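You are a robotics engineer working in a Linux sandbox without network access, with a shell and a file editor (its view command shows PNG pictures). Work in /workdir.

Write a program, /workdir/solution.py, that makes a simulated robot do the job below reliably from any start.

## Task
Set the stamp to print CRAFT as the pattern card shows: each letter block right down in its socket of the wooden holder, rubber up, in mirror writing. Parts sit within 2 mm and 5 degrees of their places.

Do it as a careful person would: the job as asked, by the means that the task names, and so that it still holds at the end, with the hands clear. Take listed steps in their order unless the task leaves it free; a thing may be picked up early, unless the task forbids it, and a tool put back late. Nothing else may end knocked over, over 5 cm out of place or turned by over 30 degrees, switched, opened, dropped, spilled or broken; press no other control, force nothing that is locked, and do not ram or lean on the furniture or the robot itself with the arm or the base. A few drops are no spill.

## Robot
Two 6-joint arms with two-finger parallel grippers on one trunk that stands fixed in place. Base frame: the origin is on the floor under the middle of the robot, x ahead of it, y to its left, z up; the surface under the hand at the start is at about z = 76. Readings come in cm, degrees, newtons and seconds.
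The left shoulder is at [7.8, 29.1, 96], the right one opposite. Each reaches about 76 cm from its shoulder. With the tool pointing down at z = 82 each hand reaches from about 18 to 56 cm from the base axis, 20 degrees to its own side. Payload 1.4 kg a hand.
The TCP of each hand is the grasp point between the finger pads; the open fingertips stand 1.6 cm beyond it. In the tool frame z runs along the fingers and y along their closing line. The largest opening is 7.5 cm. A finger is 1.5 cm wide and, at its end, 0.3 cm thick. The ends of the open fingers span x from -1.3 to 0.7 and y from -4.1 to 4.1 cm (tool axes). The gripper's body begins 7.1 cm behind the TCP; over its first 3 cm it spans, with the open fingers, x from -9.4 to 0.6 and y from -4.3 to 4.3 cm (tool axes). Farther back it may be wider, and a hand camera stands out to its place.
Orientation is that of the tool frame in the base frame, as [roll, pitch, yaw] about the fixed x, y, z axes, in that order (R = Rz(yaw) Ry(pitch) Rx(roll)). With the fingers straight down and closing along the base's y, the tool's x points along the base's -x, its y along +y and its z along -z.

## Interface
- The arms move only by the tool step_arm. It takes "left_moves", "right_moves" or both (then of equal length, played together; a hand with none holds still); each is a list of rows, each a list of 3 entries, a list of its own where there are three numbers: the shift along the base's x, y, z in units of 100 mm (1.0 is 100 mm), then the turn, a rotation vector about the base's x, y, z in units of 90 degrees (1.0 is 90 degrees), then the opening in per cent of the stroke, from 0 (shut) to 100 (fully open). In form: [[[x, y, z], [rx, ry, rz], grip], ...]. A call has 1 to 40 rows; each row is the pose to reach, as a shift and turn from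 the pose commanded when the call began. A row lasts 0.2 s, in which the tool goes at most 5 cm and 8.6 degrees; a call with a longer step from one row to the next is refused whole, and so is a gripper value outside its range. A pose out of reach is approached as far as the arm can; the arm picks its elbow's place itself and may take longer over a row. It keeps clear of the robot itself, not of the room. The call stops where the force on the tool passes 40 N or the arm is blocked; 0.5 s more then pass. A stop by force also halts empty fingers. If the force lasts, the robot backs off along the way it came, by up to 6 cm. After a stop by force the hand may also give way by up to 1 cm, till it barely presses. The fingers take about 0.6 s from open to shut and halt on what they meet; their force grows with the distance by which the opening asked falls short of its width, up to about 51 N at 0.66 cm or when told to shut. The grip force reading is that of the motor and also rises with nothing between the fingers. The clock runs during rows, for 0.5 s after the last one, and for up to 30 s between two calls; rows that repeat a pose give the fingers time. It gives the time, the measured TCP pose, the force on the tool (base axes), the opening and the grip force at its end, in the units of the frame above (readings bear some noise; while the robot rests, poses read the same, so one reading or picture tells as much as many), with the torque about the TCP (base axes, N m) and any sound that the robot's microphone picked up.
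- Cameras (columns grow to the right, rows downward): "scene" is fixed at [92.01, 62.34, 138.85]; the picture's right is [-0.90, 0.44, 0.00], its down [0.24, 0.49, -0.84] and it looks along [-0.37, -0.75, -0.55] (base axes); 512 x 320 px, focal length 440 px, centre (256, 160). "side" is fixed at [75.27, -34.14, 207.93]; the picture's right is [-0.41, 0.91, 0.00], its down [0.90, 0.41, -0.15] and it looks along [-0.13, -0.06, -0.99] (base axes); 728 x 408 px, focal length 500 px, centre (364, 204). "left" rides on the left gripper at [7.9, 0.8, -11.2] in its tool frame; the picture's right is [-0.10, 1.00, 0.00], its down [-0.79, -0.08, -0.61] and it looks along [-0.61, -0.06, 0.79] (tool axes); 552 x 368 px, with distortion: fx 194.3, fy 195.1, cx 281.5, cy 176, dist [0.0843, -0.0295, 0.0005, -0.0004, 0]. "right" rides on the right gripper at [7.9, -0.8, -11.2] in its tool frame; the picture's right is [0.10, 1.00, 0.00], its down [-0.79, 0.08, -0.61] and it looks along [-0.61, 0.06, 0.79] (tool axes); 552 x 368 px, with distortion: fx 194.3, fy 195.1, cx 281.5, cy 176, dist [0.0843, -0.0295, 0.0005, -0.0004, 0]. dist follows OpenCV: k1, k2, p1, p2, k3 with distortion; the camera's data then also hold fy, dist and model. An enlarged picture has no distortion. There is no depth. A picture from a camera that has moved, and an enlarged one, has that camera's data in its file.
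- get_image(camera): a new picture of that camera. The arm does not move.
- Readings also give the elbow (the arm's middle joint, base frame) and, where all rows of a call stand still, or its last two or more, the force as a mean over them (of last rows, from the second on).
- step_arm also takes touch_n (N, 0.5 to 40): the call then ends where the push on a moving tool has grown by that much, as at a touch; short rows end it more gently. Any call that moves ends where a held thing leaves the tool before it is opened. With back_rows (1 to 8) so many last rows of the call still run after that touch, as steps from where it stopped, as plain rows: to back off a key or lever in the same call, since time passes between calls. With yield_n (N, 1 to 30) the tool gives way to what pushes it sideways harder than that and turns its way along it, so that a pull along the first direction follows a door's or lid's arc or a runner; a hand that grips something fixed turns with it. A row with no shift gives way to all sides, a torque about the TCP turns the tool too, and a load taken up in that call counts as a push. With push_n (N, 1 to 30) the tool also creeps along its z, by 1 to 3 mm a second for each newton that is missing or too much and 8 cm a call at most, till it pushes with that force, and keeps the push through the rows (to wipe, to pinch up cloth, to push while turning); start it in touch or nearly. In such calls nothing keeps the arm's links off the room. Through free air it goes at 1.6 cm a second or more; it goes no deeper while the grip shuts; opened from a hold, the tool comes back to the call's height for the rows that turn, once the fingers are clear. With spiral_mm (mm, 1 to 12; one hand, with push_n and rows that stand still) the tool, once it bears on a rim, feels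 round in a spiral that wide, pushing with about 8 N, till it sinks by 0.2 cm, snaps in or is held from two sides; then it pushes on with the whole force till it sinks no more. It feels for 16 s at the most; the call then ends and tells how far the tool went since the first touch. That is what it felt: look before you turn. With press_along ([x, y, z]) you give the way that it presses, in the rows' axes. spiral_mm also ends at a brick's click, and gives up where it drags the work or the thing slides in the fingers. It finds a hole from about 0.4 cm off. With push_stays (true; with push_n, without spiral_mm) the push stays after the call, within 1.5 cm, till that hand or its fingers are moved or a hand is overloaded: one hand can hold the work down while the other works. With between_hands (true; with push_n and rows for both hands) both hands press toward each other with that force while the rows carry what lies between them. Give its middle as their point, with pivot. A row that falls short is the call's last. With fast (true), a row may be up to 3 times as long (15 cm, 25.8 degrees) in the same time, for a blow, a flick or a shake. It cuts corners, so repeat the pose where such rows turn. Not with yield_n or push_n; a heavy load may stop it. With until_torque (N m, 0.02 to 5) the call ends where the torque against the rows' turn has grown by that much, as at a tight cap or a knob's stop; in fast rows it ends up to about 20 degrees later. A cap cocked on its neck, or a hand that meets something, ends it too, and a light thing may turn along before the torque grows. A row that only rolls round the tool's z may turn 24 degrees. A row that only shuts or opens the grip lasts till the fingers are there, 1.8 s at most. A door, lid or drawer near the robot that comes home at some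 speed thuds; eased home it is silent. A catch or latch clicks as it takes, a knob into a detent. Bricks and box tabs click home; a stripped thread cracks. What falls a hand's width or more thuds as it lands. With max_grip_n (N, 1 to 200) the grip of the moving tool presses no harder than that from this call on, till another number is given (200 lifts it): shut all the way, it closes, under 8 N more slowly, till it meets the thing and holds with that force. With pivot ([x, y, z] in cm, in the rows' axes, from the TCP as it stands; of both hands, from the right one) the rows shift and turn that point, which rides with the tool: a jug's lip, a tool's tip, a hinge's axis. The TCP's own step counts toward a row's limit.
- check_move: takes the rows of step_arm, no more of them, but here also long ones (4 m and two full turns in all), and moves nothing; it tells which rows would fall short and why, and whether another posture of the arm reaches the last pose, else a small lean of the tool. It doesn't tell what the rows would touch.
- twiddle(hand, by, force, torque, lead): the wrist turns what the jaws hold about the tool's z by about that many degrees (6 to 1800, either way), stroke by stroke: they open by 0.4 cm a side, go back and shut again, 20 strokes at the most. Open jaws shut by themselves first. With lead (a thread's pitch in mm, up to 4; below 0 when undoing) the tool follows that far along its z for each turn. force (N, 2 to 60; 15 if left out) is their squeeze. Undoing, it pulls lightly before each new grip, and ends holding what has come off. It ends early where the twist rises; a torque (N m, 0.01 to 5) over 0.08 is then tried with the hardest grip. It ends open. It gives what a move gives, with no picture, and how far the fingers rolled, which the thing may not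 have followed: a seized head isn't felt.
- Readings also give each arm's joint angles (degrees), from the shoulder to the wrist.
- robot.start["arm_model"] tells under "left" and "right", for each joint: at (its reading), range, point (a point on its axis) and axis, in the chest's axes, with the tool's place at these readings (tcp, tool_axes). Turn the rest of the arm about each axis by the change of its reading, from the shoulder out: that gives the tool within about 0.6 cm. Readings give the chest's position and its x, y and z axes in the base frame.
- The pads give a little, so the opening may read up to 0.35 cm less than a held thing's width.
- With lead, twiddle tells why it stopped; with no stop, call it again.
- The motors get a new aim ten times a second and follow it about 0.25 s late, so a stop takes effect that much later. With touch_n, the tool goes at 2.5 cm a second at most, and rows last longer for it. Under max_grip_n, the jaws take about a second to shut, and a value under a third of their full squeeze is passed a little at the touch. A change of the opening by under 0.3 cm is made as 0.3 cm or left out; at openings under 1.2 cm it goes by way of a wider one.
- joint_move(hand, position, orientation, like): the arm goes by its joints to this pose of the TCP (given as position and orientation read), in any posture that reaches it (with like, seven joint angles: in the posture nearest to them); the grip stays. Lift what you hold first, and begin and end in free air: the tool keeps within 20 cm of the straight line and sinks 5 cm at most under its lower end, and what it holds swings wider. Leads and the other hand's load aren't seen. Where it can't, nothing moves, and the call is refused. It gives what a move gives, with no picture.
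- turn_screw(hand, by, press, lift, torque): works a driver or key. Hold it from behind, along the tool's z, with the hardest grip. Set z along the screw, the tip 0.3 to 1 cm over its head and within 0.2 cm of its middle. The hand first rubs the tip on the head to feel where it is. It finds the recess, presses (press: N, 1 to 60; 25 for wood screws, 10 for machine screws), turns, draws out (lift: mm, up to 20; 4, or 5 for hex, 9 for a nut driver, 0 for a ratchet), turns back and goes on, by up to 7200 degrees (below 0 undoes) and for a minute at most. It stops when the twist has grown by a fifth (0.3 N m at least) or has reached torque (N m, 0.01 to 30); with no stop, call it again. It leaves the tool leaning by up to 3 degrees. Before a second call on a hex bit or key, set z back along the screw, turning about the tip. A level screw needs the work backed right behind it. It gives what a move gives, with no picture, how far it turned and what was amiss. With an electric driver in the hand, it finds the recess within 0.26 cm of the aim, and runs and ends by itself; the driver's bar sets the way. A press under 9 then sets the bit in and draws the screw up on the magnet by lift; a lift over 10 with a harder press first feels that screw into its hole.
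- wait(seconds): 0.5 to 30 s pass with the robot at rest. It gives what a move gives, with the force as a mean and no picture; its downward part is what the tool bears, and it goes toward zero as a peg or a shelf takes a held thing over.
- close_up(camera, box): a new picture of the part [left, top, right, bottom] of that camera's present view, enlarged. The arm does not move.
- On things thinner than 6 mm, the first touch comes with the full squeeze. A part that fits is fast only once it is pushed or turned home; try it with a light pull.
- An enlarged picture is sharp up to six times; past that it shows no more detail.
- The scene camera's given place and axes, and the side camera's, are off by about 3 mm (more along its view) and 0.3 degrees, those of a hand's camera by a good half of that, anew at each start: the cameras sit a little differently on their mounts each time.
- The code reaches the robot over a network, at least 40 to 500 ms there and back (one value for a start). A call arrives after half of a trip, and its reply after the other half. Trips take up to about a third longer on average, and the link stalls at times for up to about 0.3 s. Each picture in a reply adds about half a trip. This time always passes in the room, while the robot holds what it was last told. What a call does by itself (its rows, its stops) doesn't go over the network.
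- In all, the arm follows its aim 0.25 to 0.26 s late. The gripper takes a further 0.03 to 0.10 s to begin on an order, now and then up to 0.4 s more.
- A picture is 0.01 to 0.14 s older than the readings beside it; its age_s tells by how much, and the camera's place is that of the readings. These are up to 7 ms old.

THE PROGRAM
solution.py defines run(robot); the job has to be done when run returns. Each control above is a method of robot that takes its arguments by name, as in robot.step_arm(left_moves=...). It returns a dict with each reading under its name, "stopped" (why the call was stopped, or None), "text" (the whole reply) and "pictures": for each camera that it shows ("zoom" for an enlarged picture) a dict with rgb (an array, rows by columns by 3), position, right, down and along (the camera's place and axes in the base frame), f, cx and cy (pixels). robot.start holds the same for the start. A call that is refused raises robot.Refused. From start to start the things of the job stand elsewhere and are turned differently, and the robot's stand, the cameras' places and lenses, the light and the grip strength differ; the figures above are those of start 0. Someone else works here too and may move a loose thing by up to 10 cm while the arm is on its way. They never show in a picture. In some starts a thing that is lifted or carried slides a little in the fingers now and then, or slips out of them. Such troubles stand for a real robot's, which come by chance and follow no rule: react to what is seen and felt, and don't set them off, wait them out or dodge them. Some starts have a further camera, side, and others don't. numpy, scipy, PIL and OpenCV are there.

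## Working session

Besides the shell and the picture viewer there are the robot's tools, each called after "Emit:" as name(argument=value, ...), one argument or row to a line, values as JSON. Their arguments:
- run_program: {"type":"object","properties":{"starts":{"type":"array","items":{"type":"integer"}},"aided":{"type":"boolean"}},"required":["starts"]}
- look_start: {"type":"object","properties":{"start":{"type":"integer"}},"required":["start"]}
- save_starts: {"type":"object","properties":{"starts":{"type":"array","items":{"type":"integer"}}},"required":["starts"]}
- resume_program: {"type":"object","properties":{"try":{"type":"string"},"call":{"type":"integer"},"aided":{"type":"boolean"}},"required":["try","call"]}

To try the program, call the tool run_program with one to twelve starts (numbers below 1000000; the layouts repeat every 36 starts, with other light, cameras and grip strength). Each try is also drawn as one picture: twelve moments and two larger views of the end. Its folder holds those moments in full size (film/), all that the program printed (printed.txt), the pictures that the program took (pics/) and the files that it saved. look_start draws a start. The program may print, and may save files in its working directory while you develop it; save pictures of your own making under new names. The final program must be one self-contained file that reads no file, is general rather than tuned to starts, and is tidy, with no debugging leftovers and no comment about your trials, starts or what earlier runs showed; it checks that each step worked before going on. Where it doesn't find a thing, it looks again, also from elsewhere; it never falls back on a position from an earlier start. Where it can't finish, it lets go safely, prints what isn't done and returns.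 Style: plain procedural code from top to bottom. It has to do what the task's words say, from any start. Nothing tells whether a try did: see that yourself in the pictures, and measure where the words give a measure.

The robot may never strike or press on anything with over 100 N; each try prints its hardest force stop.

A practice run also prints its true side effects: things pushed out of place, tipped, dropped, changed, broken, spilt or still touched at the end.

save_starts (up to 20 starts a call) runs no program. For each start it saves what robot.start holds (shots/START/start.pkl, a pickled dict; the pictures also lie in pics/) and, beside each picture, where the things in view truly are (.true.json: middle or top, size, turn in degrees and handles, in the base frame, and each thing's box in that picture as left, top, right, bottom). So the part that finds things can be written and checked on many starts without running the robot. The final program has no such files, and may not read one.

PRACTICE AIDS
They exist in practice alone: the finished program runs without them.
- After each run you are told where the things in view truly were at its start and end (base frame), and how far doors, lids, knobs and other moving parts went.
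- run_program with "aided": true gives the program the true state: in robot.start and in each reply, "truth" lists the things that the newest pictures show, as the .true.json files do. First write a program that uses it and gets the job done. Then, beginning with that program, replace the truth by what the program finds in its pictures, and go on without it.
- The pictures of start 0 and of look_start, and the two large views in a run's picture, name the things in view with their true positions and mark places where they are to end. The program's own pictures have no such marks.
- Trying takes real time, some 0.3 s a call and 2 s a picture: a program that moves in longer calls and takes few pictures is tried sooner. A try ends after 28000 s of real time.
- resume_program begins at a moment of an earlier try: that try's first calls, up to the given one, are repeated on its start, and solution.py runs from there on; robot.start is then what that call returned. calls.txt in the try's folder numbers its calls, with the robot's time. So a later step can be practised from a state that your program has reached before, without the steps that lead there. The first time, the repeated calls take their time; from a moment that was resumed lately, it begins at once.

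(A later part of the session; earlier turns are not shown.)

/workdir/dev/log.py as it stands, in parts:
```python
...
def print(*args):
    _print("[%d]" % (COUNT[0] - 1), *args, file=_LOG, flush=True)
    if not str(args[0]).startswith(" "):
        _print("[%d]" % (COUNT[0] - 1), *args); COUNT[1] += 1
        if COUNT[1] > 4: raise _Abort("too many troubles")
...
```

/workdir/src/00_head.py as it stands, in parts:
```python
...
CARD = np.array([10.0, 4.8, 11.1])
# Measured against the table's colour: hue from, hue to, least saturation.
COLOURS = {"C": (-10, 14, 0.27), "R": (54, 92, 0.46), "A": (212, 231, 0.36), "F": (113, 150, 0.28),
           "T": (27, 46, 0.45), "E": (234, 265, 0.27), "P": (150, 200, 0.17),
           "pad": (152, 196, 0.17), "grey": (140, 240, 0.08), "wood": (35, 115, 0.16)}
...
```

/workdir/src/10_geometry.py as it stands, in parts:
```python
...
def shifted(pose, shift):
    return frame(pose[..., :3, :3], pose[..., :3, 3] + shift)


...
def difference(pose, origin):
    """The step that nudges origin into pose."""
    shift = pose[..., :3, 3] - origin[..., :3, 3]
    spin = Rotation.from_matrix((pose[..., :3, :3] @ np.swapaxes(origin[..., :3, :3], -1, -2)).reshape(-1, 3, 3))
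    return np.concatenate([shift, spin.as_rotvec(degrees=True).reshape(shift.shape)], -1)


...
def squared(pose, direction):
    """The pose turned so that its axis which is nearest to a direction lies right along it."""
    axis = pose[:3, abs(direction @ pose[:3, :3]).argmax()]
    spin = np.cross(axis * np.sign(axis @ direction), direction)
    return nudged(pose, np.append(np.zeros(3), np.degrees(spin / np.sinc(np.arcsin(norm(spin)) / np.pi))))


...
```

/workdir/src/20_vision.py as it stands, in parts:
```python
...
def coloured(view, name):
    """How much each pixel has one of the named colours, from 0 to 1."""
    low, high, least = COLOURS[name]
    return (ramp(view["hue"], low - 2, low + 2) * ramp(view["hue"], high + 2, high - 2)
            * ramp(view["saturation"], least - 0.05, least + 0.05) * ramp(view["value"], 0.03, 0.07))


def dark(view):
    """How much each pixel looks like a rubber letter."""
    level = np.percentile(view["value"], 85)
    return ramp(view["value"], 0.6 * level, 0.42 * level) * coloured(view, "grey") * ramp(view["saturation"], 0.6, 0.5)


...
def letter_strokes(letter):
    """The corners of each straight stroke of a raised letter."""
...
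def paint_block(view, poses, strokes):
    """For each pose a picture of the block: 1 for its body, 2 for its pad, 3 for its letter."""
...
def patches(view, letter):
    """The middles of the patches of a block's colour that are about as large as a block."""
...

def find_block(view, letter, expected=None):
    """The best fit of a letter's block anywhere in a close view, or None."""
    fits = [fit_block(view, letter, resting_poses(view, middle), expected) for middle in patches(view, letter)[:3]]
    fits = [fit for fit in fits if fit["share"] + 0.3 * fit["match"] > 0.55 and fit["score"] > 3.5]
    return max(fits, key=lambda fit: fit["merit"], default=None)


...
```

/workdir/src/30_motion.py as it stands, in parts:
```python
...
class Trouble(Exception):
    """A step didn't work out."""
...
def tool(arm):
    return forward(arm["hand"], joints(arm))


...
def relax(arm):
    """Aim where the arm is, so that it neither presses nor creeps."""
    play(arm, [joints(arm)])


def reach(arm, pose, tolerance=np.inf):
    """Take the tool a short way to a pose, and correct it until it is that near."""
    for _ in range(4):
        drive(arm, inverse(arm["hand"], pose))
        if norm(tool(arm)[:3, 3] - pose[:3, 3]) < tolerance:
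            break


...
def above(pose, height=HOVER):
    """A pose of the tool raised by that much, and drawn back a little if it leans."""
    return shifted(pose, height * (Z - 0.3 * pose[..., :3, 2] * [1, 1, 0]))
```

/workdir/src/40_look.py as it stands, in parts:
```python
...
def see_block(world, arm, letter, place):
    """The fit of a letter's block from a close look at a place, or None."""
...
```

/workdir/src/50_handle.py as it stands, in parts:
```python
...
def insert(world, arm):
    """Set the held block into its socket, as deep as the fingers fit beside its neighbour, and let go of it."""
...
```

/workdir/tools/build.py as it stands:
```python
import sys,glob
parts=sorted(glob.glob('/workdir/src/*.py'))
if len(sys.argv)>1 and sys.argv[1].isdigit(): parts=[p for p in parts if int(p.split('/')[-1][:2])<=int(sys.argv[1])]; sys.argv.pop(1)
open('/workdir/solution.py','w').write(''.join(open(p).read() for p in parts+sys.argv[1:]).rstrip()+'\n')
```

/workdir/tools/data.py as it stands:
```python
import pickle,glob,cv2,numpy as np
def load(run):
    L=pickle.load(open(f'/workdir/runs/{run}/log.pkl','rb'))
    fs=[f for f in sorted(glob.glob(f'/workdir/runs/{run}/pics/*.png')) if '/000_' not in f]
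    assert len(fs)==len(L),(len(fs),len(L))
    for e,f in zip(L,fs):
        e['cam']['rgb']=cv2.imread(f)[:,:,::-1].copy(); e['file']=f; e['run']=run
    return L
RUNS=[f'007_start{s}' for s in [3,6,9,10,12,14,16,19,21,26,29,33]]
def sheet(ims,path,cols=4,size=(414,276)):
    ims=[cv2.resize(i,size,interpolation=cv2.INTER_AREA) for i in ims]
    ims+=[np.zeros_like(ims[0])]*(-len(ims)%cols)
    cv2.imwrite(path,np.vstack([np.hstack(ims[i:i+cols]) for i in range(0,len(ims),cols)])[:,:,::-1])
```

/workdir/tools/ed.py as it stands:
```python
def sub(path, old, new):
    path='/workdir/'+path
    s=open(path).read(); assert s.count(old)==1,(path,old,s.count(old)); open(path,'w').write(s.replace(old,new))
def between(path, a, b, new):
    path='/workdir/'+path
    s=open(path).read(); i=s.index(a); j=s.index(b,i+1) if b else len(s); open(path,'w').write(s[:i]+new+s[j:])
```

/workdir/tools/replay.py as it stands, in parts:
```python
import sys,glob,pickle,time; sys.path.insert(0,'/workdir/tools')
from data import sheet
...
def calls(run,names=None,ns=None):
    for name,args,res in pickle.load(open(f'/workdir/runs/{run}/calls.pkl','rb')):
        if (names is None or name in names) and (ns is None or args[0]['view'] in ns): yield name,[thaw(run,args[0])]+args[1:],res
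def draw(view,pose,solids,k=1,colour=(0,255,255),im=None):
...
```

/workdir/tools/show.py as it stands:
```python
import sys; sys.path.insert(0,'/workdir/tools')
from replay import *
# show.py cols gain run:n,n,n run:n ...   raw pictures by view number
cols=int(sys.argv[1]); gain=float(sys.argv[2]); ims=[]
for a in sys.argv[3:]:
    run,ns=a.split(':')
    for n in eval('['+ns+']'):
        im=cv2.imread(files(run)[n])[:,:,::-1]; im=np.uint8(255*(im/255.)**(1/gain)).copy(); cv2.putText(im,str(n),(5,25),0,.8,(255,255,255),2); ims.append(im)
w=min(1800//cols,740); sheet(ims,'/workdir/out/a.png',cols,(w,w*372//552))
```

Emit:
run_program(
  starts=[0,7,19,10],
  aided=true,
)

```text
start 0: the program ran to its end; ended at 606 s after 375 calls; force stops 0; side effects: none; picture: runs/015_start0/film.png
truly, at the start (base frame, cm): stamp holder middle [44.1, -3.9, 77.5], turned -89.0 degrees; red letter block middle [32.1, -1.8, 77.5], turned 83.0 degrees; yellow letter block middle [53.2, 0.6, 77.5], turned -49.0 degrees; blue letter block middle [48.7, 23.3, 78.3], turned 163.0 degrees; green letter block middle [34.6, 11.9, 77.5], turned -167.0 degrees; orange letter block middle [46.5, 18.6, 78.3], turned -96.0 degrees; white letter block middle [40.5, 16.0, 78.3], turned -82.0 degrees; letter board middle [43.5, 16.1, 76.4], turned -88.0 degrees; purple letter block middle [46.5, 13.7, 78.3], turned 2.0 degrees; stamp pattern card middle [43.1, -26.0, 81.5], turned -83.0 degrees; pen cap middle [56.6, 30.6, 76.6], turned -169.0 degrees; felt pen middle [55.6, 35.9, 76.6], turned -169.0 degrees
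truly, at the end (base frame, cm): stamp holder middle [43.8, -4.7, 77.5], turned -89.0 degrees; red letter block middle [44.0, -10.2, 79.5], turned -89.0 degrees; yellow letter block middle [43.9, -7.4, 79.5], turned -89.0 degrees; blue letter block middle [43.9, -4.7, 79.5], turned -89.0 degrees; green letter block middle [43.8, -2.0, 79.5], turned -89.0 degrees; orange letter block middle [43.7, 0.8, 79.5], turned -89.0 degrees; stamp pattern card middle [43.1, -26.0, 81.5], turned -83.0 degrees; white letter block middle [40.5, 16.0, 78.3], turned -82.0 degrees; letter board middle [43.5, 16.1, 76.4], turned -88.0 degrees; felt pen middle [55.6, 35.9, 76.6], turned -169.0 degrees; purple letter block middle [46.5, 13.7, 78.3], turned 2.0 degrees; pen cap middle [56.6, 30.6, 76.6], turned -169.0 degrees; paper circle middle [62.1, -44.8, 76.0], its own corners [[60.1, -42.9, 76.0], [60.3, -46.7, 76.0], [64.1, -46.6, 76.0], [63.9, -42.8, 76.0]], 100% lying open
truly, parts that move: glue stick knob turns from 0 (shut) to 360 (open) degrees: -0 at the start, -0 to -0 on the way, -0 at the end; peg's sprung half turns from 0 (shut) to 14 (open) degrees: -0 at the start, -0 to -0 on the way, -0 at the end
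[27] Looking again: block C is not where it was.
[161] The stamp is set to print CRAFT.

start 7: the program ran to its end; ended at 635 s after 353 calls; force stops 0; side effects: none; picture: runs/015_start7/film.png
truly, at the start (base frame, cm): stamp holder middle [45.8, -5.6, 77.5], turned -87.0 degrees; red letter block middle [29.4, -2.5, 77.5], turned -142.0 degrees; yellow letter block middle [53.4, -2.6, 77.5], turned -122.0 degrees; blue letter block middle [42.4, 25.2, 78.3], turned -12.0 degrees; green letter block middle [38.4, 20.1, 78.3], turned 163.0 degrees; orange letter block middle [46.7, 18.1, 78.3], turned -97.0 degrees; white letter block middle [40.6, 15.7, 78.3], turned -83.0 degrees; purple letter block middle [46.5, 13.2, 78.3], turned 1.0 degrees; letter board middle [43.6, 15.7, 76.4], turned -89.0 degrees; stamp pattern card middle [40.6, -31.1, 81.5], turned -79.0 degrees; pen cap middle [57.4, 28.0, 76.6], turned -172.0 degrees; felt pen middle [56.6, 33.4, 76.6], turned -172.0 degrees; folded paper strip middle [66.6, -5.9, 76.4], its own corners [[55.9, -8.4, 76.0], [71.1, -6.6, 76.2], [74.4, -3.3, 76.3], [55.8, -5.7, 76.1]], 94% lying open
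truly, at the end (base frame, cm): stamp holder middle [45.9, -6.7, 77.5], turned -86.0 degrees; red letter block middle [46.3, -12.1, 79.5], turned -86.0 degrees; yellow letter block middle [46.1, -9.4, 79.5], turned -86.0 degrees; blue letter block middle [45.9, -6.7, 79.5], turned -86.0 degrees; green letter block middle [45.7, -3.9, 79.5], turned -86.0 degrees; orange letter block middle [45.5, -1.2, 79.5], turned -86.0 degrees; stamp pattern card middle [40.6, -31.1, 81.5], turned -79.0 degrees; white letter block middle [40.6, 15.7, 78.3], turned -83.0 degrees; letter board middle [43.6, 15.7, 76.4], turned -89.0 degrees; felt pen middle [56.6, 33.4, 76.6], turned -172.0 degrees; purple letter block middle [46.5, 13.2, 78.3], turned 1.0 degrees; pen cap middle [57.4, 28.0, 76.6], turned -172.0 degrees; paper circle middle [59.0, -47.6, 76.0], its own corners [[57.2, -45.6, 76.0], [57.1, -49.4, 76.0], [60.9, -49.5, 76.0], [61.0, -45.7, 76.0]], 100% lying open; glue cap middle [65.7, -39.7, 83.4], turned -91.0 degrees; glue stick middle [65.7, -39.7, 80.3], turned -91.0 degrees
truly, parts that move: peg's sprung half turns from 0 (shut) to 14 (open) degrees: -0 at the start, -0 to -0 on the way, -0 at the end
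[149] The stamp is set to print CRAFT.

start 19: the program ran to its end; ended at 618 s after 380 calls; force stops 0; side effects: none; picture: runs/015_start19/film.png
truly, at the start (base frame, cm): stamp holder middle [46.4, -18.9, 77.5], turned -89.0 degrees; red letter block middle [48.2, -8.5, 77.4], turned 6.0 degrees; yellow letter block middle [60.3, -10.1, 77.5], turned -111.0 degrees; blue letter block middle [52.2, 11.9, 77.5], turned 145.0 degrees; green letter block middle [38.2, 8.6, 78.3], turned -176.0 degrees; orange letter block middle [44.4, 6.8, 78.3], turned -91.0 degrees; stamp pattern card middle [47.9, -40.7, 81.5], turned -91.0 degrees; white letter block middle [38.7, 3.6, 78.3], turned -77.0 degrees; purple letter block middle [44.8, 1.9, 78.3], turned 7.0 degrees; felt pen middle [53.3, 23.0, 76.6], turned -168.0 degrees; letter board middle [41.7, 4.0, 76.4], turned -83.0 degrees; lamp head middle [67.6, 49.6, 106.1], turned to 27.6 degrees (shut -20.0, open 70.0); pen cap middle [54.4, 17.8, 76.6], turned -168.0 degrees; folded paper strip middle [65.8, -15.5, 76.4], its own corners [[55.3, -18.7, 76.0], [70.4, -15.9, 76.2], [73.4, -12.4, 76.3], [55.1, -16.0, 76.1]], 94% lying open; lamp switch middle [65.5, 45.8, 78.7], turned to 12.0 degrees (shut -12.0, open 12.0); work lamp middle [67.6, 49.4, 91.1], turned -77.0 degrees
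truly, at the end (base frame, cm): stamp holder middle [45.9, -19.8, 77.5], turned -91.0 degrees; red letter block middle [45.8, -25.3, 79.5], turned -91.0 degrees; yellow letter block middle [45.8, -22.5, 79.5], turned -91.0 degrees; blue letter block middle [45.9, -19.8, 79.5], turned -91.0 degrees; green letter block middle [45.9, -17.1, 79.5], turned -91.0 degrees; orange letter block middle [46.0, -14.3, 79.5], turned -91.0 degrees; stamp pattern card middle [47.9, -40.7, 81.5], turned -91.0 degrees; felt pen middle [53.3, 23.0, 76.6], turned -168.0 degrees; pen cap middle [54.4, 17.8, 76.6], turned -168.0 degrees; white letter block middle [38.7, 3.6, 78.3], turned -77.0 degrees; lamp head middle [67.6, 49.6, 106.1], turned to 27.6 degrees (shut -20.0, open 70.0); letter board middle [41.7, 4.0, 76.4], turned -83.0 degrees
truly, parts that move: lamp head turns from -20 (shut) to 70 (open) degrees: 27.6 at the start, 27.6 to 27.6 on the way, 27.6 at the end; lamp switch turns from -12 (shut) to 12 (open) degrees: 12 at the start, 12 to 12 on the way, 12 at the end; peg's sprung half turns from 0 (shut) to 14 (open) degrees: -0 at the start, -0 to -0 on the way, -0 at the end
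[149] The stamp is set to print CRAFT.

start 10: the program ran to its end; ended at 777 s after 473 calls; force stops 0; side effects: none; picture: runs/015_start10/film.png
truly, at the start (base frame, cm): stamp holder middle [43.8, -14.2, 77.5], turned -70.0 degrees; red letter block middle [33.4, -14.2, 77.5], turned -112.0 degrees; yellow letter block middle [50.3, 0.6, 77.9], turned -98.0 degrees; blue letter block middle [29.8, 11.2, 77.5], turned 108.0 degrees; green letter block middle [39.3, 22.8, 77.5], turned -126.0 degrees; orange letter block middle [44.7, 10.2, 78.3], turned -93.0 degrees; white letter block middle [38.8, 7.2, 78.3], turned -79.0 degrees; letter board middle [41.8, 7.5, 76.4], turned -85.0 degrees; purple letter block middle [44.9, 5.3, 78.3], turned 5.0 degrees; pen cap middle [54.1, 22.8, 76.6], turned -166.0 degrees; felt pen middle [52.7, 28.0, 76.6], turned -166.0 degrees; stamp pattern card middle [49.1, -37.7, 81.5], turned -118.0 degrees; peg's sprung half middle [63.4, 26.5, 77.1], turned to -0.0 degrees (shut 0.0, open 14.0); clothes peg middle [63.1, 27.1, 76.4], turned -65.0 degrees; paper strip middle [68.9, 13.6, 76.1], its own corners [[82.3, 19.7, 76.1], [54.7, 10.0, 76.1], [55.6, 7.5, 76.0], [83.2, 17.2, 76.1]], 100% lying open; paper strip middle [69.1, 11.8, 76.1], its own corners [[83.2, 16.2, 76.1], [54.3, 9.7, 76.1], [55.1, 7.1, 76.3], [84.0, 13.6, 76.0]], 100% lying open
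truly, at the end (base frame, cm): stamp holder middle [43.4, -15.2, 77.5], turned -71.0 degrees; red letter block middle [45.2, -20.3, 79.5], turned -71.0 degrees; yellow letter block middle [44.3, -17.7, 79.5], turned -71.0 degrees; blue letter block middle [43.4, -15.2, 79.5], turned -71.0 degrees; green letter block middle [42.5, -12.6, 79.5], turned -71.0 degrees; orange letter block middle [34.8, -23.7, 77.5], turned -161.0 degrees; stamp pattern card middle [49.1, -37.7, 81.5], turned -118.0 degrees; purple letter block middle [44.9, 4.9, 78.3], turned 4.0 degrees; white letter block middle [38.8, 7.2, 78.3], turned -79.0 degrees; letter board middle [41.8, 7.5, 76.4], turned -85.0 degrees; folded paper strip middle [66.9, -9.9, 76.4], its own corners [[56.6, -13.6, 76.0], [71.5, -10.1, 76.2], [74.4, -6.5, 76.3], [56.2, -10.9, 76.1]], 94% lying open; felt pen middle [52.7, 28.0, 76.6], turned -166.0 degrees; paper strip middle [72.8, -25.8, 76.1], its own corners [[80.9, -13.2, 76.1], [62.8, -36.8, 76.1], [64.8, -38.5, 76.1], [82.8, -14.7, 76.1]], 100% lying open; glue cap middle [69.7, -43.6, 83.4], turned -85.0 degrees; glue stick middle [69.7, -43.6, 80.3], turned -85.0 degrees; pen cap middle [54.1, 22.8, 76.6], turned -166.0 degrees
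truly, parts that move: peg's sprung half turns from 0 (shut) to 14 (open) degrees: -0 at the start, -0 to -0 on the way, -0 at the end; glue stick knob turns from 0 (shut) to 360 (open) degrees: -0 at the start, -0 to -0 on the way, -0 at the end
[132] Looking again: block T is not between the fingers.
[150] Looking again: block T is not where it was.
[162] Looking again: block T is not where it was.
[174] Looking again: block T is not where it was.
[186] Looking again: block T is not where it was.
ABORT too many troubles
```

```bash
cd /workdir; grep -E "^\[(2[5-7])\]" runs/015_start0/log.txt | cut -c1-170; grep -E "^\[(12[4-9]|13[0-2]|14[89]|150)\]" runs/015_start10/log.txt | grep -v "holder share" | cut -c1-170; python3 tools/replay.py 015_start10 "[126,127,128,130,131,132,150]" 3 >/dev/null; cp out/a.png out/b.png; python3 tools/show.py 3 1.3 015_start0:27 015_start10:131,132,150
```

```text
[25]   saw P [22.98 23.66 77.8 ] None
[26]   saw P [40.35 17.16 77.8 ] [39.97 16.24 78.71] up [-0.03 -0.02  1.  ] share 0.97 merit 25.96 sure 4.40 match 0.92 score 21.24
[26]   grasp C right askew/tilt/short 0.0 0.0 0.0 k 3 phi 350 cost 4.1 [ 47.  36.  12. -53.  -8. -55.]
[27]   saw C [31.5  -1.1  76.95] None
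[27] Looking again: block C is not where it was.
[124]   held F [ 0.1  -0.01 -0.09  0.34  1.18 -0.1 ] free [ 0.    0.   -0.   -0.12  0.01 -0.05] share 0.99 share 0.99 merit 11.75 sure 9.83 match 0.83 score 7.13
[124]   fit [-0.03  0.03 -0.01  0.13  0.34 -0.53] opening 2.11
[125]   holder [ 41.96 -15.04  79.33  -0.01   0.6   20.5 ]
[125]   seated C [-0.    0.    0.01 -0.05 -0.05 -0.18] share 0.60 match 0.85 reverse 0.36
[125]   seated R [-0.    0.   -0.   -0.05  0.   -0.16] share 0.74 match 0.83 reverse 0.43
[125]   seated A [ 0.   -0.   -0.    0.05  0.08  0.05] share 0.61 match 0.87 reverse 0.09
[125]   seated F [-0.01  0.   -0.02 -0.05 -0.17 -0.01] share 0.54 match 0.91 reverse 0.10
[125]   seated T [-0. -0.  1.  0. -0.  0.] share 0.00 match -0.07 reverse 0.45
[125]   grasp T right askew/tilt/short 0.0 0.0 0.0 k 1 phi 340 cost 2.9 [ 50.  69. -54. -28. -15. -49.]
[125]   TRAVEL right [ 50.  70. -67. -16. -15. -50.] [ 0.1  -1.2   2.24 -1.25 -0.    0.31]
[126]   saw E [44.05  5.44 78.56] [45.02  5.4  78.58] up [-0.04  0.03  1.  ] share 0.56 merit 13.94 sure 9.45 match 0.82 score 10.63
[127]   saw P [36.99  7.64 78.72] [38.59  7.36 78.89] up [-0.03 -0.    1.  ] share 0.86 merit 20.37 sure 3.96 match 0.85 score 16.08
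[128]   saw T [42.79 10.79 78.7 ] [44.41 10.41 78.98] up [-0.01 -0.02  1.  ] share 0.78 merit 13.52 sure 8.46 match 0.89 score 9.41
[128]   grasp T right askew/tilt/short 0.0 3.0 0.0 k 1 phi 340 cost 3.6 [ 49.  68. -53. -30. -18. -50.]
[129]   saw E [44.86  5.47 78.76] [45.08  5.26 78.8 ] up [-0.03  0.04  1.  ] share 0.52 merit 14.32 sure 10.12 match 0.82 score 11.11
[130]   saw P [38.56  7.39 78.95] [38.74  7.22 79.02] up [-0.03 -0.    1.  ] share 0.86 merit 22.28 sure 5.14 match 0.84 score 18.02
[131]   saw T [44.26 10.39 79.18] [44.55 10.24 79.09] up [-0.01 -0.04  1.  ] share 0.92 merit 14.55 sure 9.06 match 0.92 score 9.95
[131]   grasp T right askew/tilt/short 0.0 3.0 0.0 k 1 phi 340 cost 3.6 [ 49.  68. -53. -30. -18. -50.]
[132]   saw T [44.45 10.22 79.3 ] [43.23 10.57 78.87] up [-0.01 -0.06  1.  ] share 0.98 merit 14.63 sure 7.61 match 0.88 score 9.92
[132] Looking again: block T is not between the fingers.
[148]   taken 0.00
[148]   down 0.3 [-0.43  0.02 -0.05 -0.03  0.74  0.15]
[148]   down 0.7 [-0.4   0.02 -0.09 -0.03  0.74  0.05]
[149]   saw T [ 33.  -23.5  77.4] None
[149]   grasp T right askew/tilt/short 0.0 0.0 0.0 k 1 phi 350 cost 0.4 [ 11.  17.  41. -59. -10. -81.]
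[150]   saw T [ 33.  -23.5  77.4] None
[150] Looking again: block T is not where it was.
```

View /workdir/out/b.png

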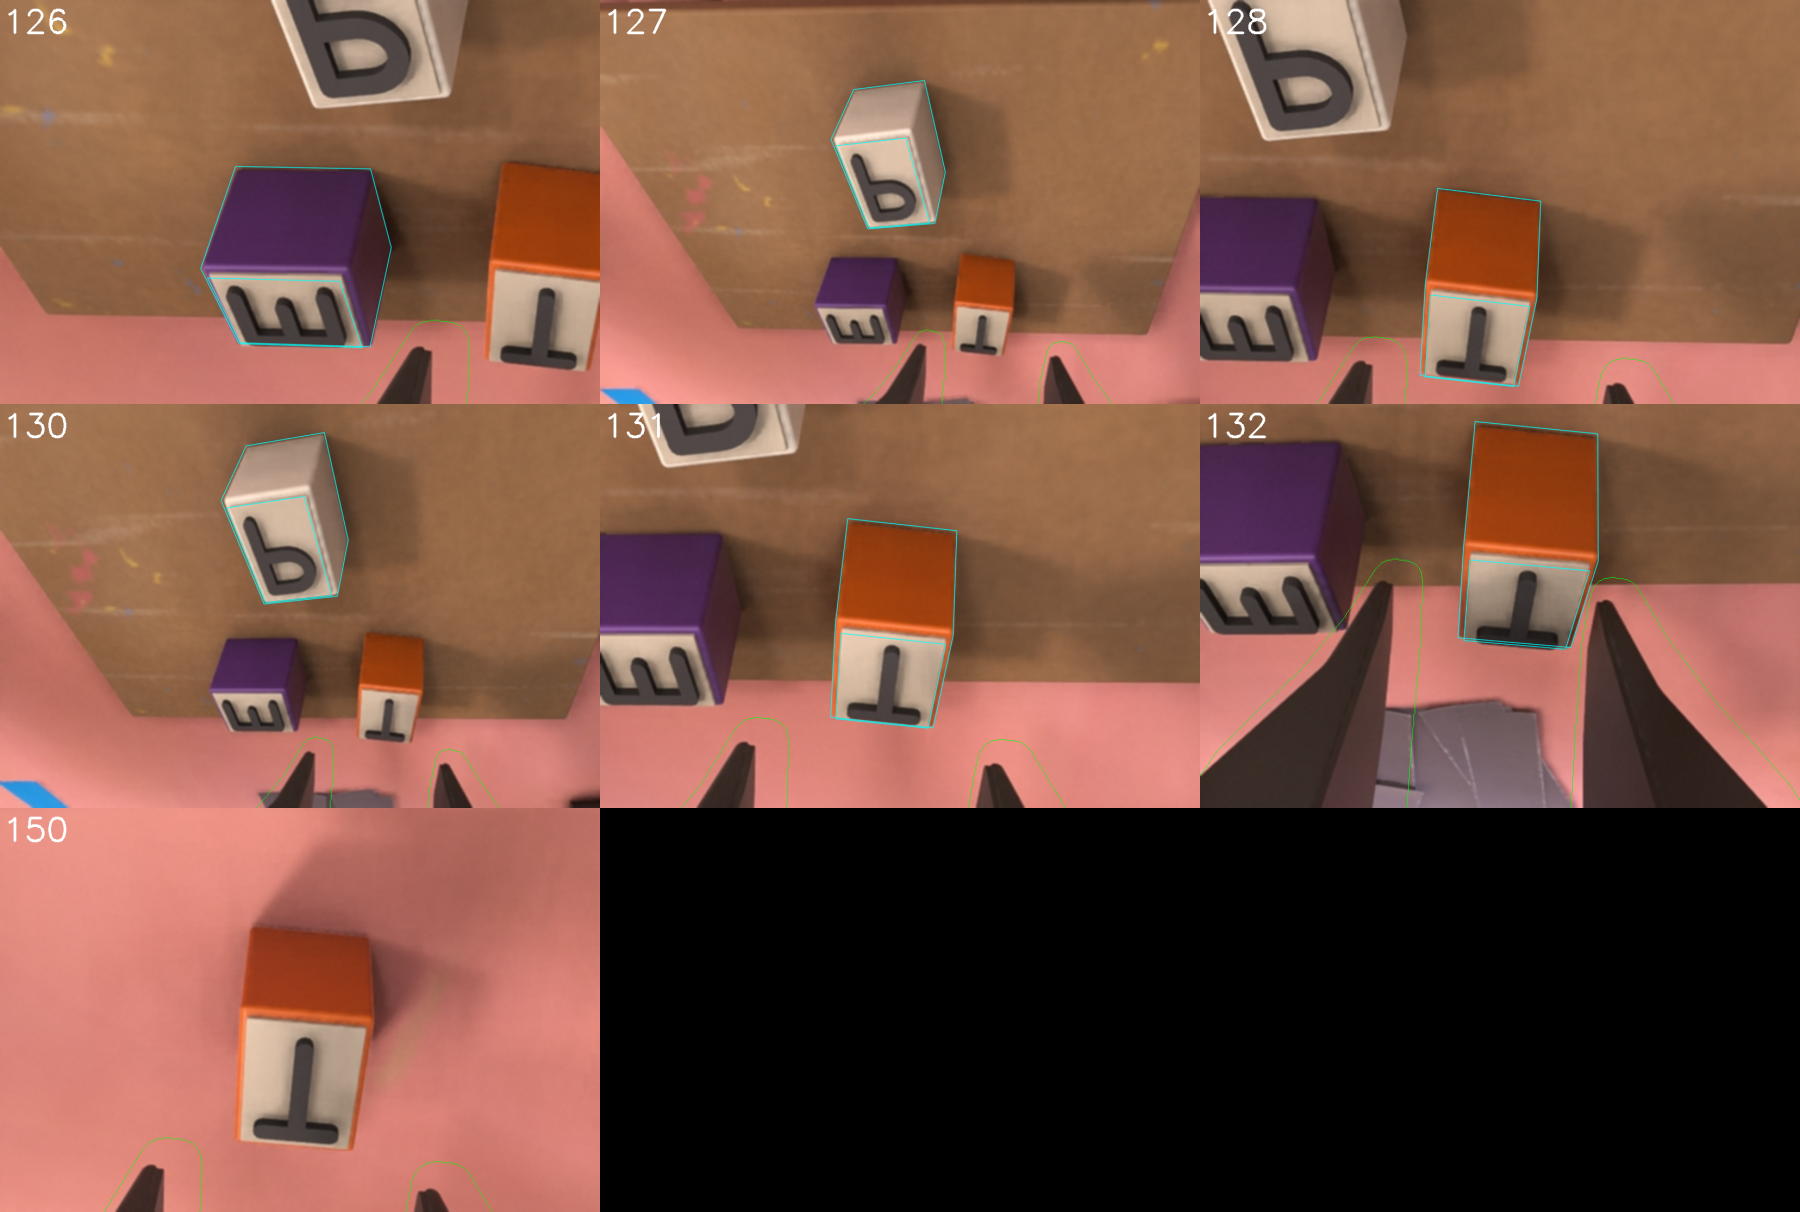

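```bash
cd /workdir && grep -E "^\[(13[3-9]|14[0-7])\]" runs/015_start10/log.txt | grep -E "saw T|grasp|rest" | cut -c1-150; cat > tools/t_col3.py <<'EOF'
import sys; sys.path.insert(0,'/workdir/tools')
from replay import *
import collections
S=collections.defaultdict(list)
for run in sys.argv[1:]:
    for name,args,res in calls(run,['find_block','fit_held']):
        if res is None or res['match']<.6: continue
        v=args[0] if name=='find_block' else {**args[0],'camera':args[3]}
        lab=paint_block(v,res['pose'][None],letter_strokes(args[1]))[0]
        k=max(3,int(.25*v['f']/norm(res['pose'][:3,3]-v['camera'][:3,3])))
        for kind,key in ((1,args[1]),(2,'pad'),(3,'rubber')):
            m=(cv2.erode(np.uint8(lab==kind),np.ones((k,k)))>0)&(v['hidden']==0)
            if m.sum()>30: S[key].append(np.r_[np.percentile(v['hue'][m],[8,92]),np.percentile(v['saturation'][m],[8,92]),np.percentile(v['value'][m],8)])
for k,a in S.items():
    a=np.array(a); print(k,len(a),COLOURS.get(k),'hue lo',np.percentile(a[:,0],[0,5,50]),'hi',np.percentile(a[:,1],[50,95,100]),'sat',np.percentile(a[:,2],[0,5,50]),a[:,3].max().round(2),'val',a[:,4].min().round(2))
EOF
python3 tools/t_col3.py 015_start{0,7,19,10}; python3 - <<'EOF'
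import sys; sys.path.insert(0,'/workdir/tools')
from replay import *
ims=[]
for run,n in (('015_start0',27),('015_start10',150)):
    for name,args,res in calls(run,['find_block'],[n]):
        v,l=args[:2]; ims+=[draw(v,None,[]),np.uint8(255*np.dstack([coloured(v,l),coloured(v,'pad'),dark(v)])),cv2.applyColorMap(np.uint8(np.clip((v['hue']+20)*3.6,0,255)),cv2.COLORMAP_JET)[:,:,::-1]*(v['saturation']>.2)[...,None]]
        print(len(patches(v,l)))
sheet([np.ascontiguousarray(i) for i in ims],'out/a.png',3,(552,372))
EOF
```

```text
[137]   saw T [42.65 10.56 77.8 ] [42.97 10.99 78.34] up [ 0.01 -0.02  1.  ] share 0.70 merit 20.45 sure 12.80 match 0.92 score 16.52
[141]   grasp T right askew/tilt/short 0.0 0.0 0.0 k 1 phi 340 cost 3.2 [ 50.  69. -53. -28. -16. -50.]
[144]   saw T [42.73 10.68 78.84] [44.21 10.41 78.96] up [-0.01 -0.03  1.  ] share 0.81 merit 13.72 sure 8.80 match 0.90 score 9.47
[144]   grasp T right askew/tilt/short 0.0 3.0 0.0 k 1 phi 340 cost 3.6 [ 49.  68. -53. -30. -18. -51.]
[145]   saw T [44.08 10.39 79.16] [43.04 10.59 78.81] up [-0.01 -0.04  1.  ] share 0.98 merit 14.02 sure 6.92 match 0.90 score 9.26
[145]   at grasp [-0.09 -0.33 -0.69 -0.52  0.57 -0.05] seen shift [-1.08  0.18 -0.23]
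[146]   rest [ 33.  -23.5  77.4] up [0. 0. 1.] tip 10 cost 3.6 [ 14.  18.  41. -60. -13. -83.]
[146]   rest [ 33.  -23.5  77.4] up [0. 0. 1.] tip 10 cost 3.6 [ 14.  18.  41. -60. -13. -83.]
[147]   rest [ 33.  -23.5  77.4] up [0. 0. 1.] tip 10 cost 3.6 [ 14.  18.  41. -60. -13. -84.]
C 50 (-10, 14, 0.27) hue lo [0.4  0.75 1.94] hi [3.56 4.96 5.35] sat [0.41 0.49 0.62] 0.72 val 0.34
pad 321 (152, 196, 0.17) hue lo [146.27 159.64 168.09] hi [173.17 175.64 187.24] sat [0.18 0.26 0.3 ] 0.37 val 0.08
rubber 322 None hue lo [160.   174.3  187.65] hi [193.97 198.69 203.16] sat [0.15 0.28 0.33] 0.49 val 0.02
R 52 (54, 92, 0.46) hue lo [52.93 54.08 62.51] hi [65.24 68.67 70.88] sat [0.52 0.64 0.85] 0.94 val 0.39
A 58 (212, 231, 0.36) hue lo [215.4  216.5  217.86] hi [220.56 224.78 228.01] sat [0.46 0.53 0.71] 0.82 val 0.2
F 59 (113, 150, 0.28) hue lo [116.19 117.27 127.91] hi [133.39 137.11 173.07] sat [0.31 0.34 0.56] 0.71 val 0.1
T 58 (27, 46, 0.45) hue lo [27.58 29.92 32.49] hi [34.25 37.04 37.87] sat [0.64 0.69 0.77] 0.88 val 0.27
E 16 (234, 265, 0.27) hue lo [242.8  243.87 246.9 ] hi [250.84 270.25 273.53] sat [0.22 0.23 0.47] 0.58 val 0.17
P 23 (150, 200, 0.17) hue lo [154.74 155.92 164.14] hi [176.14 178.57 179.02] sat [0.2  0.21 0.24] 0.3 val 0.32
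0
1
```

View /workdir/out/a.png

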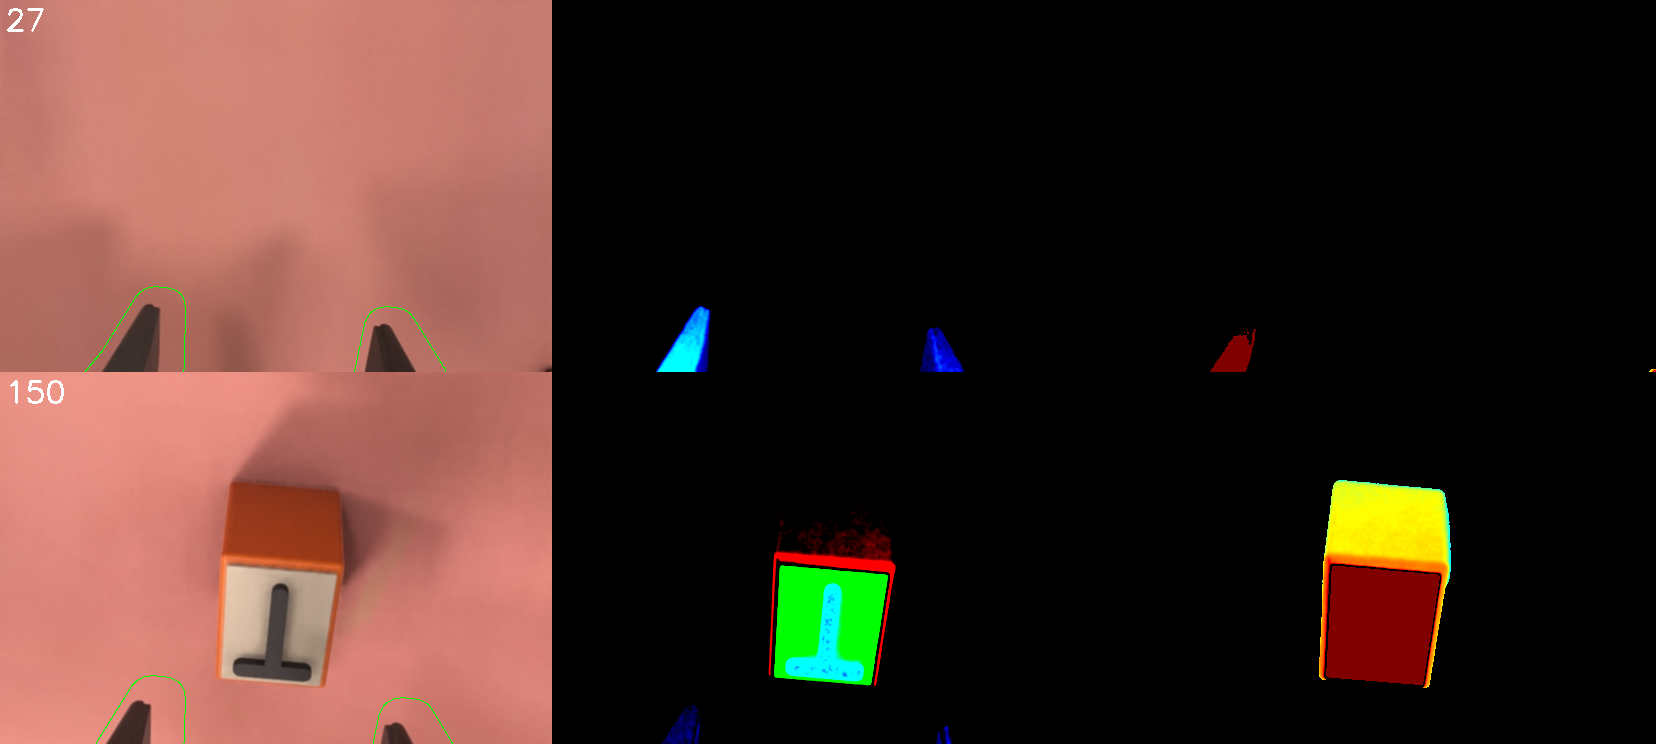

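```bash
cd /workdir && for s in 0 7 19 10; do echo == $s; grep -E "at grasp|  grasp " runs/015_start$s/log.txt | grep -B1 "at grasp" | grep -v "^--" | sed -e 's/askew.tilt.short//' | paste - - | awk '{$1=$1};1' | cut -c1-200; done; echo; for s in 0 7 19 10; do echo == $s; grep -E "landing|  fit |seated C" runs/015_start$s/log.txt | sed -E 's/\[ +/[/g' | awk '{ if ($2=="landing") printf "L%s,%s ", $3,$4; else if ($2=="fit") printf "z%s ", $5; else printf "\n"}'; done
```

```text
== 0
[44] grasp C right 0.0 0.0 0.0 k 3 phi 0 cost 3.2 [ 36. 25. 31. -55. 0. -47.] [45] at grasp [-0.11 -0.09 -0.13 -0.3 0.28 -0.02] seen shift [0.11 0.02 0.07]
[50] grasp C right 0.0 0.0 0.0 k 1 phi 0 cost 0.1 [ 15. 15. 45. -60. -0. -85.] [51] at grasp [-0.2 0.06 -0.01 -0.1 0.47 0.04] seen shift [ 0.01 -0.03 0. ]
[70] grasp R right 0.0 0.0 0.0 k 1 phi 340 cost 1.6 [ 33. 67. -47. -40. 2. 6.] [71] at grasp [-0.22 0.02 -0.01 -0.24 0.03 0.39] seen shift [-0.05 -0.09 0.32]
[88] grasp A left 0.0 0.0 0.0 k 1 phi 340 cost 1.9 [ -6. 44. -6. -34. -20. -102.] [89] at grasp [ 0.19 0.07 0.24 0.03 -0.42 -0.01] seen shift [-0.03 0.07 -0.02]
[108] grasp F left 0.0 0.0 0.0 k 1 phi 350 cost 1.0 [-34. 26. 27. -61. -7. -43.] [109] at grasp [-0.08 0.14 -0.2 0.06 0.38 0.12] seen shift [-0.08 -0.08 -0.07]
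[125] grasp T left 0.0 0.0 0.0 k 1 phi 350 cost 0.3 [-15. 40. 1. -51. 2. 9.] [126] at grasp [ 0.11 -0.18 0.26 0.01 -0.36 -0.08] seen shift [ 0.02 0.08 -0.04]
== 7
[33] grasp C right 0.0 0.0 0.0 k 1 phi 0 cost 0.2 [ 43. 29. 24. -53. -0. -96.] [34] at grasp [ 0.08 -0.03 -0.06 0.15 -0.03 -0.12] seen shift [ 0.2 -0.09 0.11]
[53] grasp R right 0.0 3.0 0.0 k 1 phi 340 cost 3.0 [ 33. 68. -49. -28. -21. -65.] [54] at grasp [-0.11 0.11 -0.2 -0.07 0.21 -0.04] seen shift [-0.06 -0.28 0.19]
[78] grasp A left 0.0 0.0 0.0 k 0 phi 0 cost 3.3 [ -8. 38. 7. -45. 0. -3.] [79] at grasp [-0.08 -0.03 -0.02 -0.15 0.36 -0. ] seen shift [-0.18 -0.07 0.05]
[84] grasp A right 0.0 0.0 0.0 k 1 phi 350 cost 0.3 [ 56. 46. -7. -47. 5. 31.] [85] at grasp [-0.15 0.2 0.18 0.31 -0.01 0.31] seen shift [ 0.17 -0.02 0.08]
[106] grasp F left 0.0 0.0 0.0 k 1 phi 340 cost 2.3 [-15. 25. 28. -52. -20. -93.] [107] at grasp [ 0.06 -0.05 -0.03 0.05 -0.04 -0.08] seen shift [-0.02 0.06 0.08]
[127] grasp T left 0.0 0.0 0.0 k 1 phi 350 cost 1.0 [-17. 40. 3. -52. 2. 9.] [128] at grasp [-0.17 -0.21 -0.02 -0.13 0.16 -0.23] seen shift [-0.14 0.05 -0.07]
== 19
[27] grasp C right 0.0 0.0 0.0 k 1 phi 50 cost 7.6 [ 17. 47. -5. -51. 39. 76.] [28] at grasp [ 0.03 -0.13 0.17 -0.06 0.01 0.01] seen shift [0. 0. 0.]
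[35] grasp C right 0.0 0.0 0.0 k 1 phi 0 cost 0.2 [ 22. 32. 18. -50. -0. -91.] [36] at grasp [ 0.12 0.01 0.04 0.12 -0.15 -0.24] seen shift [ 0.07 -0.06 -0.1 ]
[50] grasp R right 0.0 0.0 0.0 k 1 phi 330 cost 4.3 [ 24. 64. -39. -48. -20. -40.] [51] at grasp [-0.18 0.03 0.06 -0.16 0.22 -0.1 ] seen shift [ 0.06 -0.1 0.13]
[60] grasp R right 0.0 0.0 0.0 k 1 phi 350 cost 0.2 [ 53. 41. 1. -50. 6. 36.] [61] at grasp [ 0.05 -0.2 0.04 -0.16 0.3 -0.27] seen shift [ 0.16 -0.03 0.04]
[77] grasp A left 0.0 0.0 0.0 k 1 phi 0 cost 3.2 [-26. 56. -24. -32. 0. -99.] [78] at grasp [-0.19 -0.13 0.05 0. 0.25 -0.15] seen shift [0.07 0.22 0.17]
[87] grasp A right 0.0 0.0 0.0 k 1 phi 350 cost 0.3 [ 50. 42. 0. -40. -10. -99.] [88] at grasp [-0.07 0.09 0.05 0.32 0.03 0.17] seen shift [ 0.12 -0.01 0.04]
[106] grasp F left 0.0 0.0 0.0 k 2 phi 0 cost 3.3 [-31. 41. 1. -43. -0. 35.] [107] at grasp [-0.34 0.02 -0.27 0.23 0.77 -0.12] seen shift [-0.07 0.13 0.26]
[114] grasp F right 0.0 0.0 0.0 k 1 phi 0 cost 0.2 [ 58. 45. -4. -41. -0. 73.] [115] at grasp [-0.01 0.14 0.05 0.29 -0.19 -0.14] seen shift [ 0.04 0.02 -0.1 ]
[133] grasp T right 0.0 3.0 0.0 k 1 phi 350 cost 1.9 [ 44. 68. -51. -26. -9. -43.] [134] at grasp [-0.32 -0.18 -0.43 -0.42 0.74 -0.12] seen shift [ 0.07 -0.06 0.03]
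== 10
[28] grasp C right 0.0 0.0 0.0 k 1 phi 0 cost 0.1 [ 27. 27. 27. -54. 0. -47.] [29] at grasp [-0.15 -0.16 0. -0.13 0.33 -0.12] seen shift [-0.09 -0.16 0.07]
[46] grasp R right 0.0 0.0 0.0 k 1 phi 320 cost 4.3 [ 36. 63. -41. -35. -11. -41.] [47] at grasp [-0.2 0.1 -0.35 -0.09 0.36 0.24] seen shift [-0.49 0.09 -0. ]
[52] grasp R right 0.0 0.0 0.0 k 1 phi 350 cost 0.3 [ 11. 16. 42. -59. -10. -81.] [53] at grasp [ 0.03 0.07 -0.02 -0.03 -0.02 0.25] seen shift [-0.03 -0.11 -0.15]
[71] grasp A left 0.0 0.0 0.0 k 3 phi 0 cost 3.1 [-31. 27. 28. -55. 0. 49.] [72] at grasp [-0.14 -0.02 0.03 0.03 0.3 0.11] seen shift [-0. -0.11 0.1 ]
[81] grasp A right 0.0 0.0 0.0 k 1 phi 0 cost 0.2 [ 50. 38. 8. -46. 0. 41.] [82] at grasp [-0.16 -0.03 -0.1 -0.26 0.22 -0.12] seen shift [-0.02 -0.26 0.2 ]
[99] grasp F left 0.0 0.0 0.0 k 1 phi 0 cost 3.1 [-14. 36. 13. -49. -0. -22.] [100] at grasp [-0.14 -0.19 0.09 -0.09 0.29 -0.14] seen shift [ 0.06 -0.1 0.09]
[109] grasp F right 0.0 0.0 0.0 k 1 phi 0 cost 0.2 [ 39. 30. 20. -51. -0. -87.] [110] at grasp [-0.1 -0.08 0.05 0.06 -0.04 -0.06] seen shift [-0.05 -0.14 -0.02]
[144] grasp T right 0.0 3.0 0.0 k 1 phi 340 cost 3.6 [ 49. 68. -53. -30. -18. -51.] [145] at grasp [-0.09 -0.33 -0.69 -0.52 0.57 -0.05] seen shift [-1.08 0.18 -0.23]

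== 0

z6.08 z3.65 z1.9 L[0.22,-0.34 z1.6 L[0.1,-0.08 z1.61 L[0.02,-0.14 z1.59 L[-0.02,0.05 z0.56 
z6.11 z3.81 z2.12 L[0.31,-0.31 z2.23 L[-0.09,0.02 z2.22 L[-0.05,0.03 z0.44 
z6.33 z3.05 z1.53 L[-0.21,-0.4 z1.52 L[-0.04,-0.08 z1.47 L[-0.03,-0.02 z0.72 z0.13 
z6.6 z3.54 z1.26 L[-0.08,-0.13 z1.55 L[0.03,0.05 z0.69 
z6.4 z3.38 z1.74 L[-0.17,-0.25 z1.46 L[0.08,0.16 z1.59 L[-0.08,-0.1 z1.74 L[-0.13,-0.19 z1.45 L[0.03,0.09 z0.73 z0.78 z3.2 z2.44 L[-0.28,-0.5 z2.46 L[-0.18,-0.27 z2.45 L[0.17,0.23 z2.49 L[-0.11,-0.14 z2.48 L[-0.08,-0.1 z0.52 
== 7
z6.33 z3.74 z1.74 L[0.22,-0.34 z1.66 L[0.06,-0.08 z1.64 L[0.01,0.02 z0.88 z0.02 
z6.43 z3.73 z1.47 L[0.31,-0.2 z1.5 L[0.11,-0.12 z1.51 L[0.08,-0.07 z1.56 L[-0.05,0.02 z0.84 z0.69 
z6.6 z3.61 z1.8 L[0.25,-0.28 z1.8 L[0.05,-0.09 z1.8 L[0.08,-0.1 z1.8 L[0.06,-0.01 z0.86 z0.07 
z6.57 z3.72 z1.2 L[-0.48,-0.22 z1.21 L[-0.08,-0.19 z1.3 L[0.06,-0.03 z0.94 z0.01 
z5.9 z3.34 z1.43 L[-0.29,-0.27 z1.8 L[0.06,0.1 z1.76 L[-0.16,-0.22 z2.02 L[0.17,0.22 z2.02 L[0.04,0.02 z0.83 z-0.31 
== 19
z5.51 z3.53 z1.76 L[0.09,-0.3 z1.73 L[-0.01,-0.04 z0.68 
z6.31 z3.49 z1.77 L[0.24,-0.64 z1.83 L[-0.03,-0.08 z1.84 L[-0.03,0.03 z0.3 
z6.56 z3.58 z1.76 L[0.06,-0.43 z1.77 L[-0.03,0.1 z1.77 L[-0.06,0.01 z0.46 
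z6.17 z3.55 z1.7 L[0.17,-0.42 z1.61 L[-0.05,0.1 z1.62 L[0.05,0.01 z0.38 
z6.34 z3.7 z1.59 L[0.39,-0.46 z1.65 L[-0.02,-0.03 z0.85 z0.28 
== 10
z6.5 z3.59 z1.79 L[-0.14,-0.39 z1.75 L[-0.05,-0.04 z0.83 z-0.08 
z6.61 z3.53 z1.72 L[0.01,-0.4 z1.75 L[-0.01,-0. z0.75 z-0.16 
z6.45 z3.1 z2.13 L[0.,-0.56 z1.98 L[-0.07,0.16 z2. L[-0.,0.06 z0.63 
z6.71 z3.55 z1.73 L[0.05,-0.54 z1.68 L[0.04,-0.06 z0.82 z-0.01 
```

```bash
cd /workdir && python3 - <<'EOF'
import sys; sys.path.insert(0,'/workdir/tools')
from ed import *
between('src/00_head.py','COLOURS = ','           "pad"','''COLOURS = {"C": (-10, 11, 0.29), "R": (46, 92, 0.46), "A": (210, 232, 0.36), "F": (104, 150, 0.28),
           "T": (15, 43, 0.45), "E": (235, 280, 0.24), "P": (150, 200, 0.17),
''')
A='src/50_handle.py'
between(A,'''    reach(arm, above(grasp, 2.8), 0.3)''','''    held = squared(''','''    for height, onward in ((2.8, 2.8), (0.3, 0)):
        reach(arm, above(grasp, height), 0.3)
        relax(arm)
        block = world["blocks"][letter]
        fit = see_block(world, arm, letter, block[:3, 3])
        shift = fit["pose"][:3, 3] - block[:3, 3] if fit else np.zeros(3)
        if norm(shift) > 2:
            raise Trouble("block %s is not between the fingers" % letter)
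        grasp, world["blocks"][letter] = shifted(grasp, shift), shifted(block, shift)
        if norm(difference(above(grasp, onward), tool(arm))[:3]) > 0.2 + onward / 10:
            reach(arm, above(grasp, onward), 0.2)
            relax(arm)
        print("  at grasp", difference(tool(arm), above(grasp, onward)), "seen shift", shift)  # DEBUG
''')
EOF
python3 tools/build.py dev/log.py && python3 -c "import solution" && rm -f log.txt
```

```text
(no output)
```

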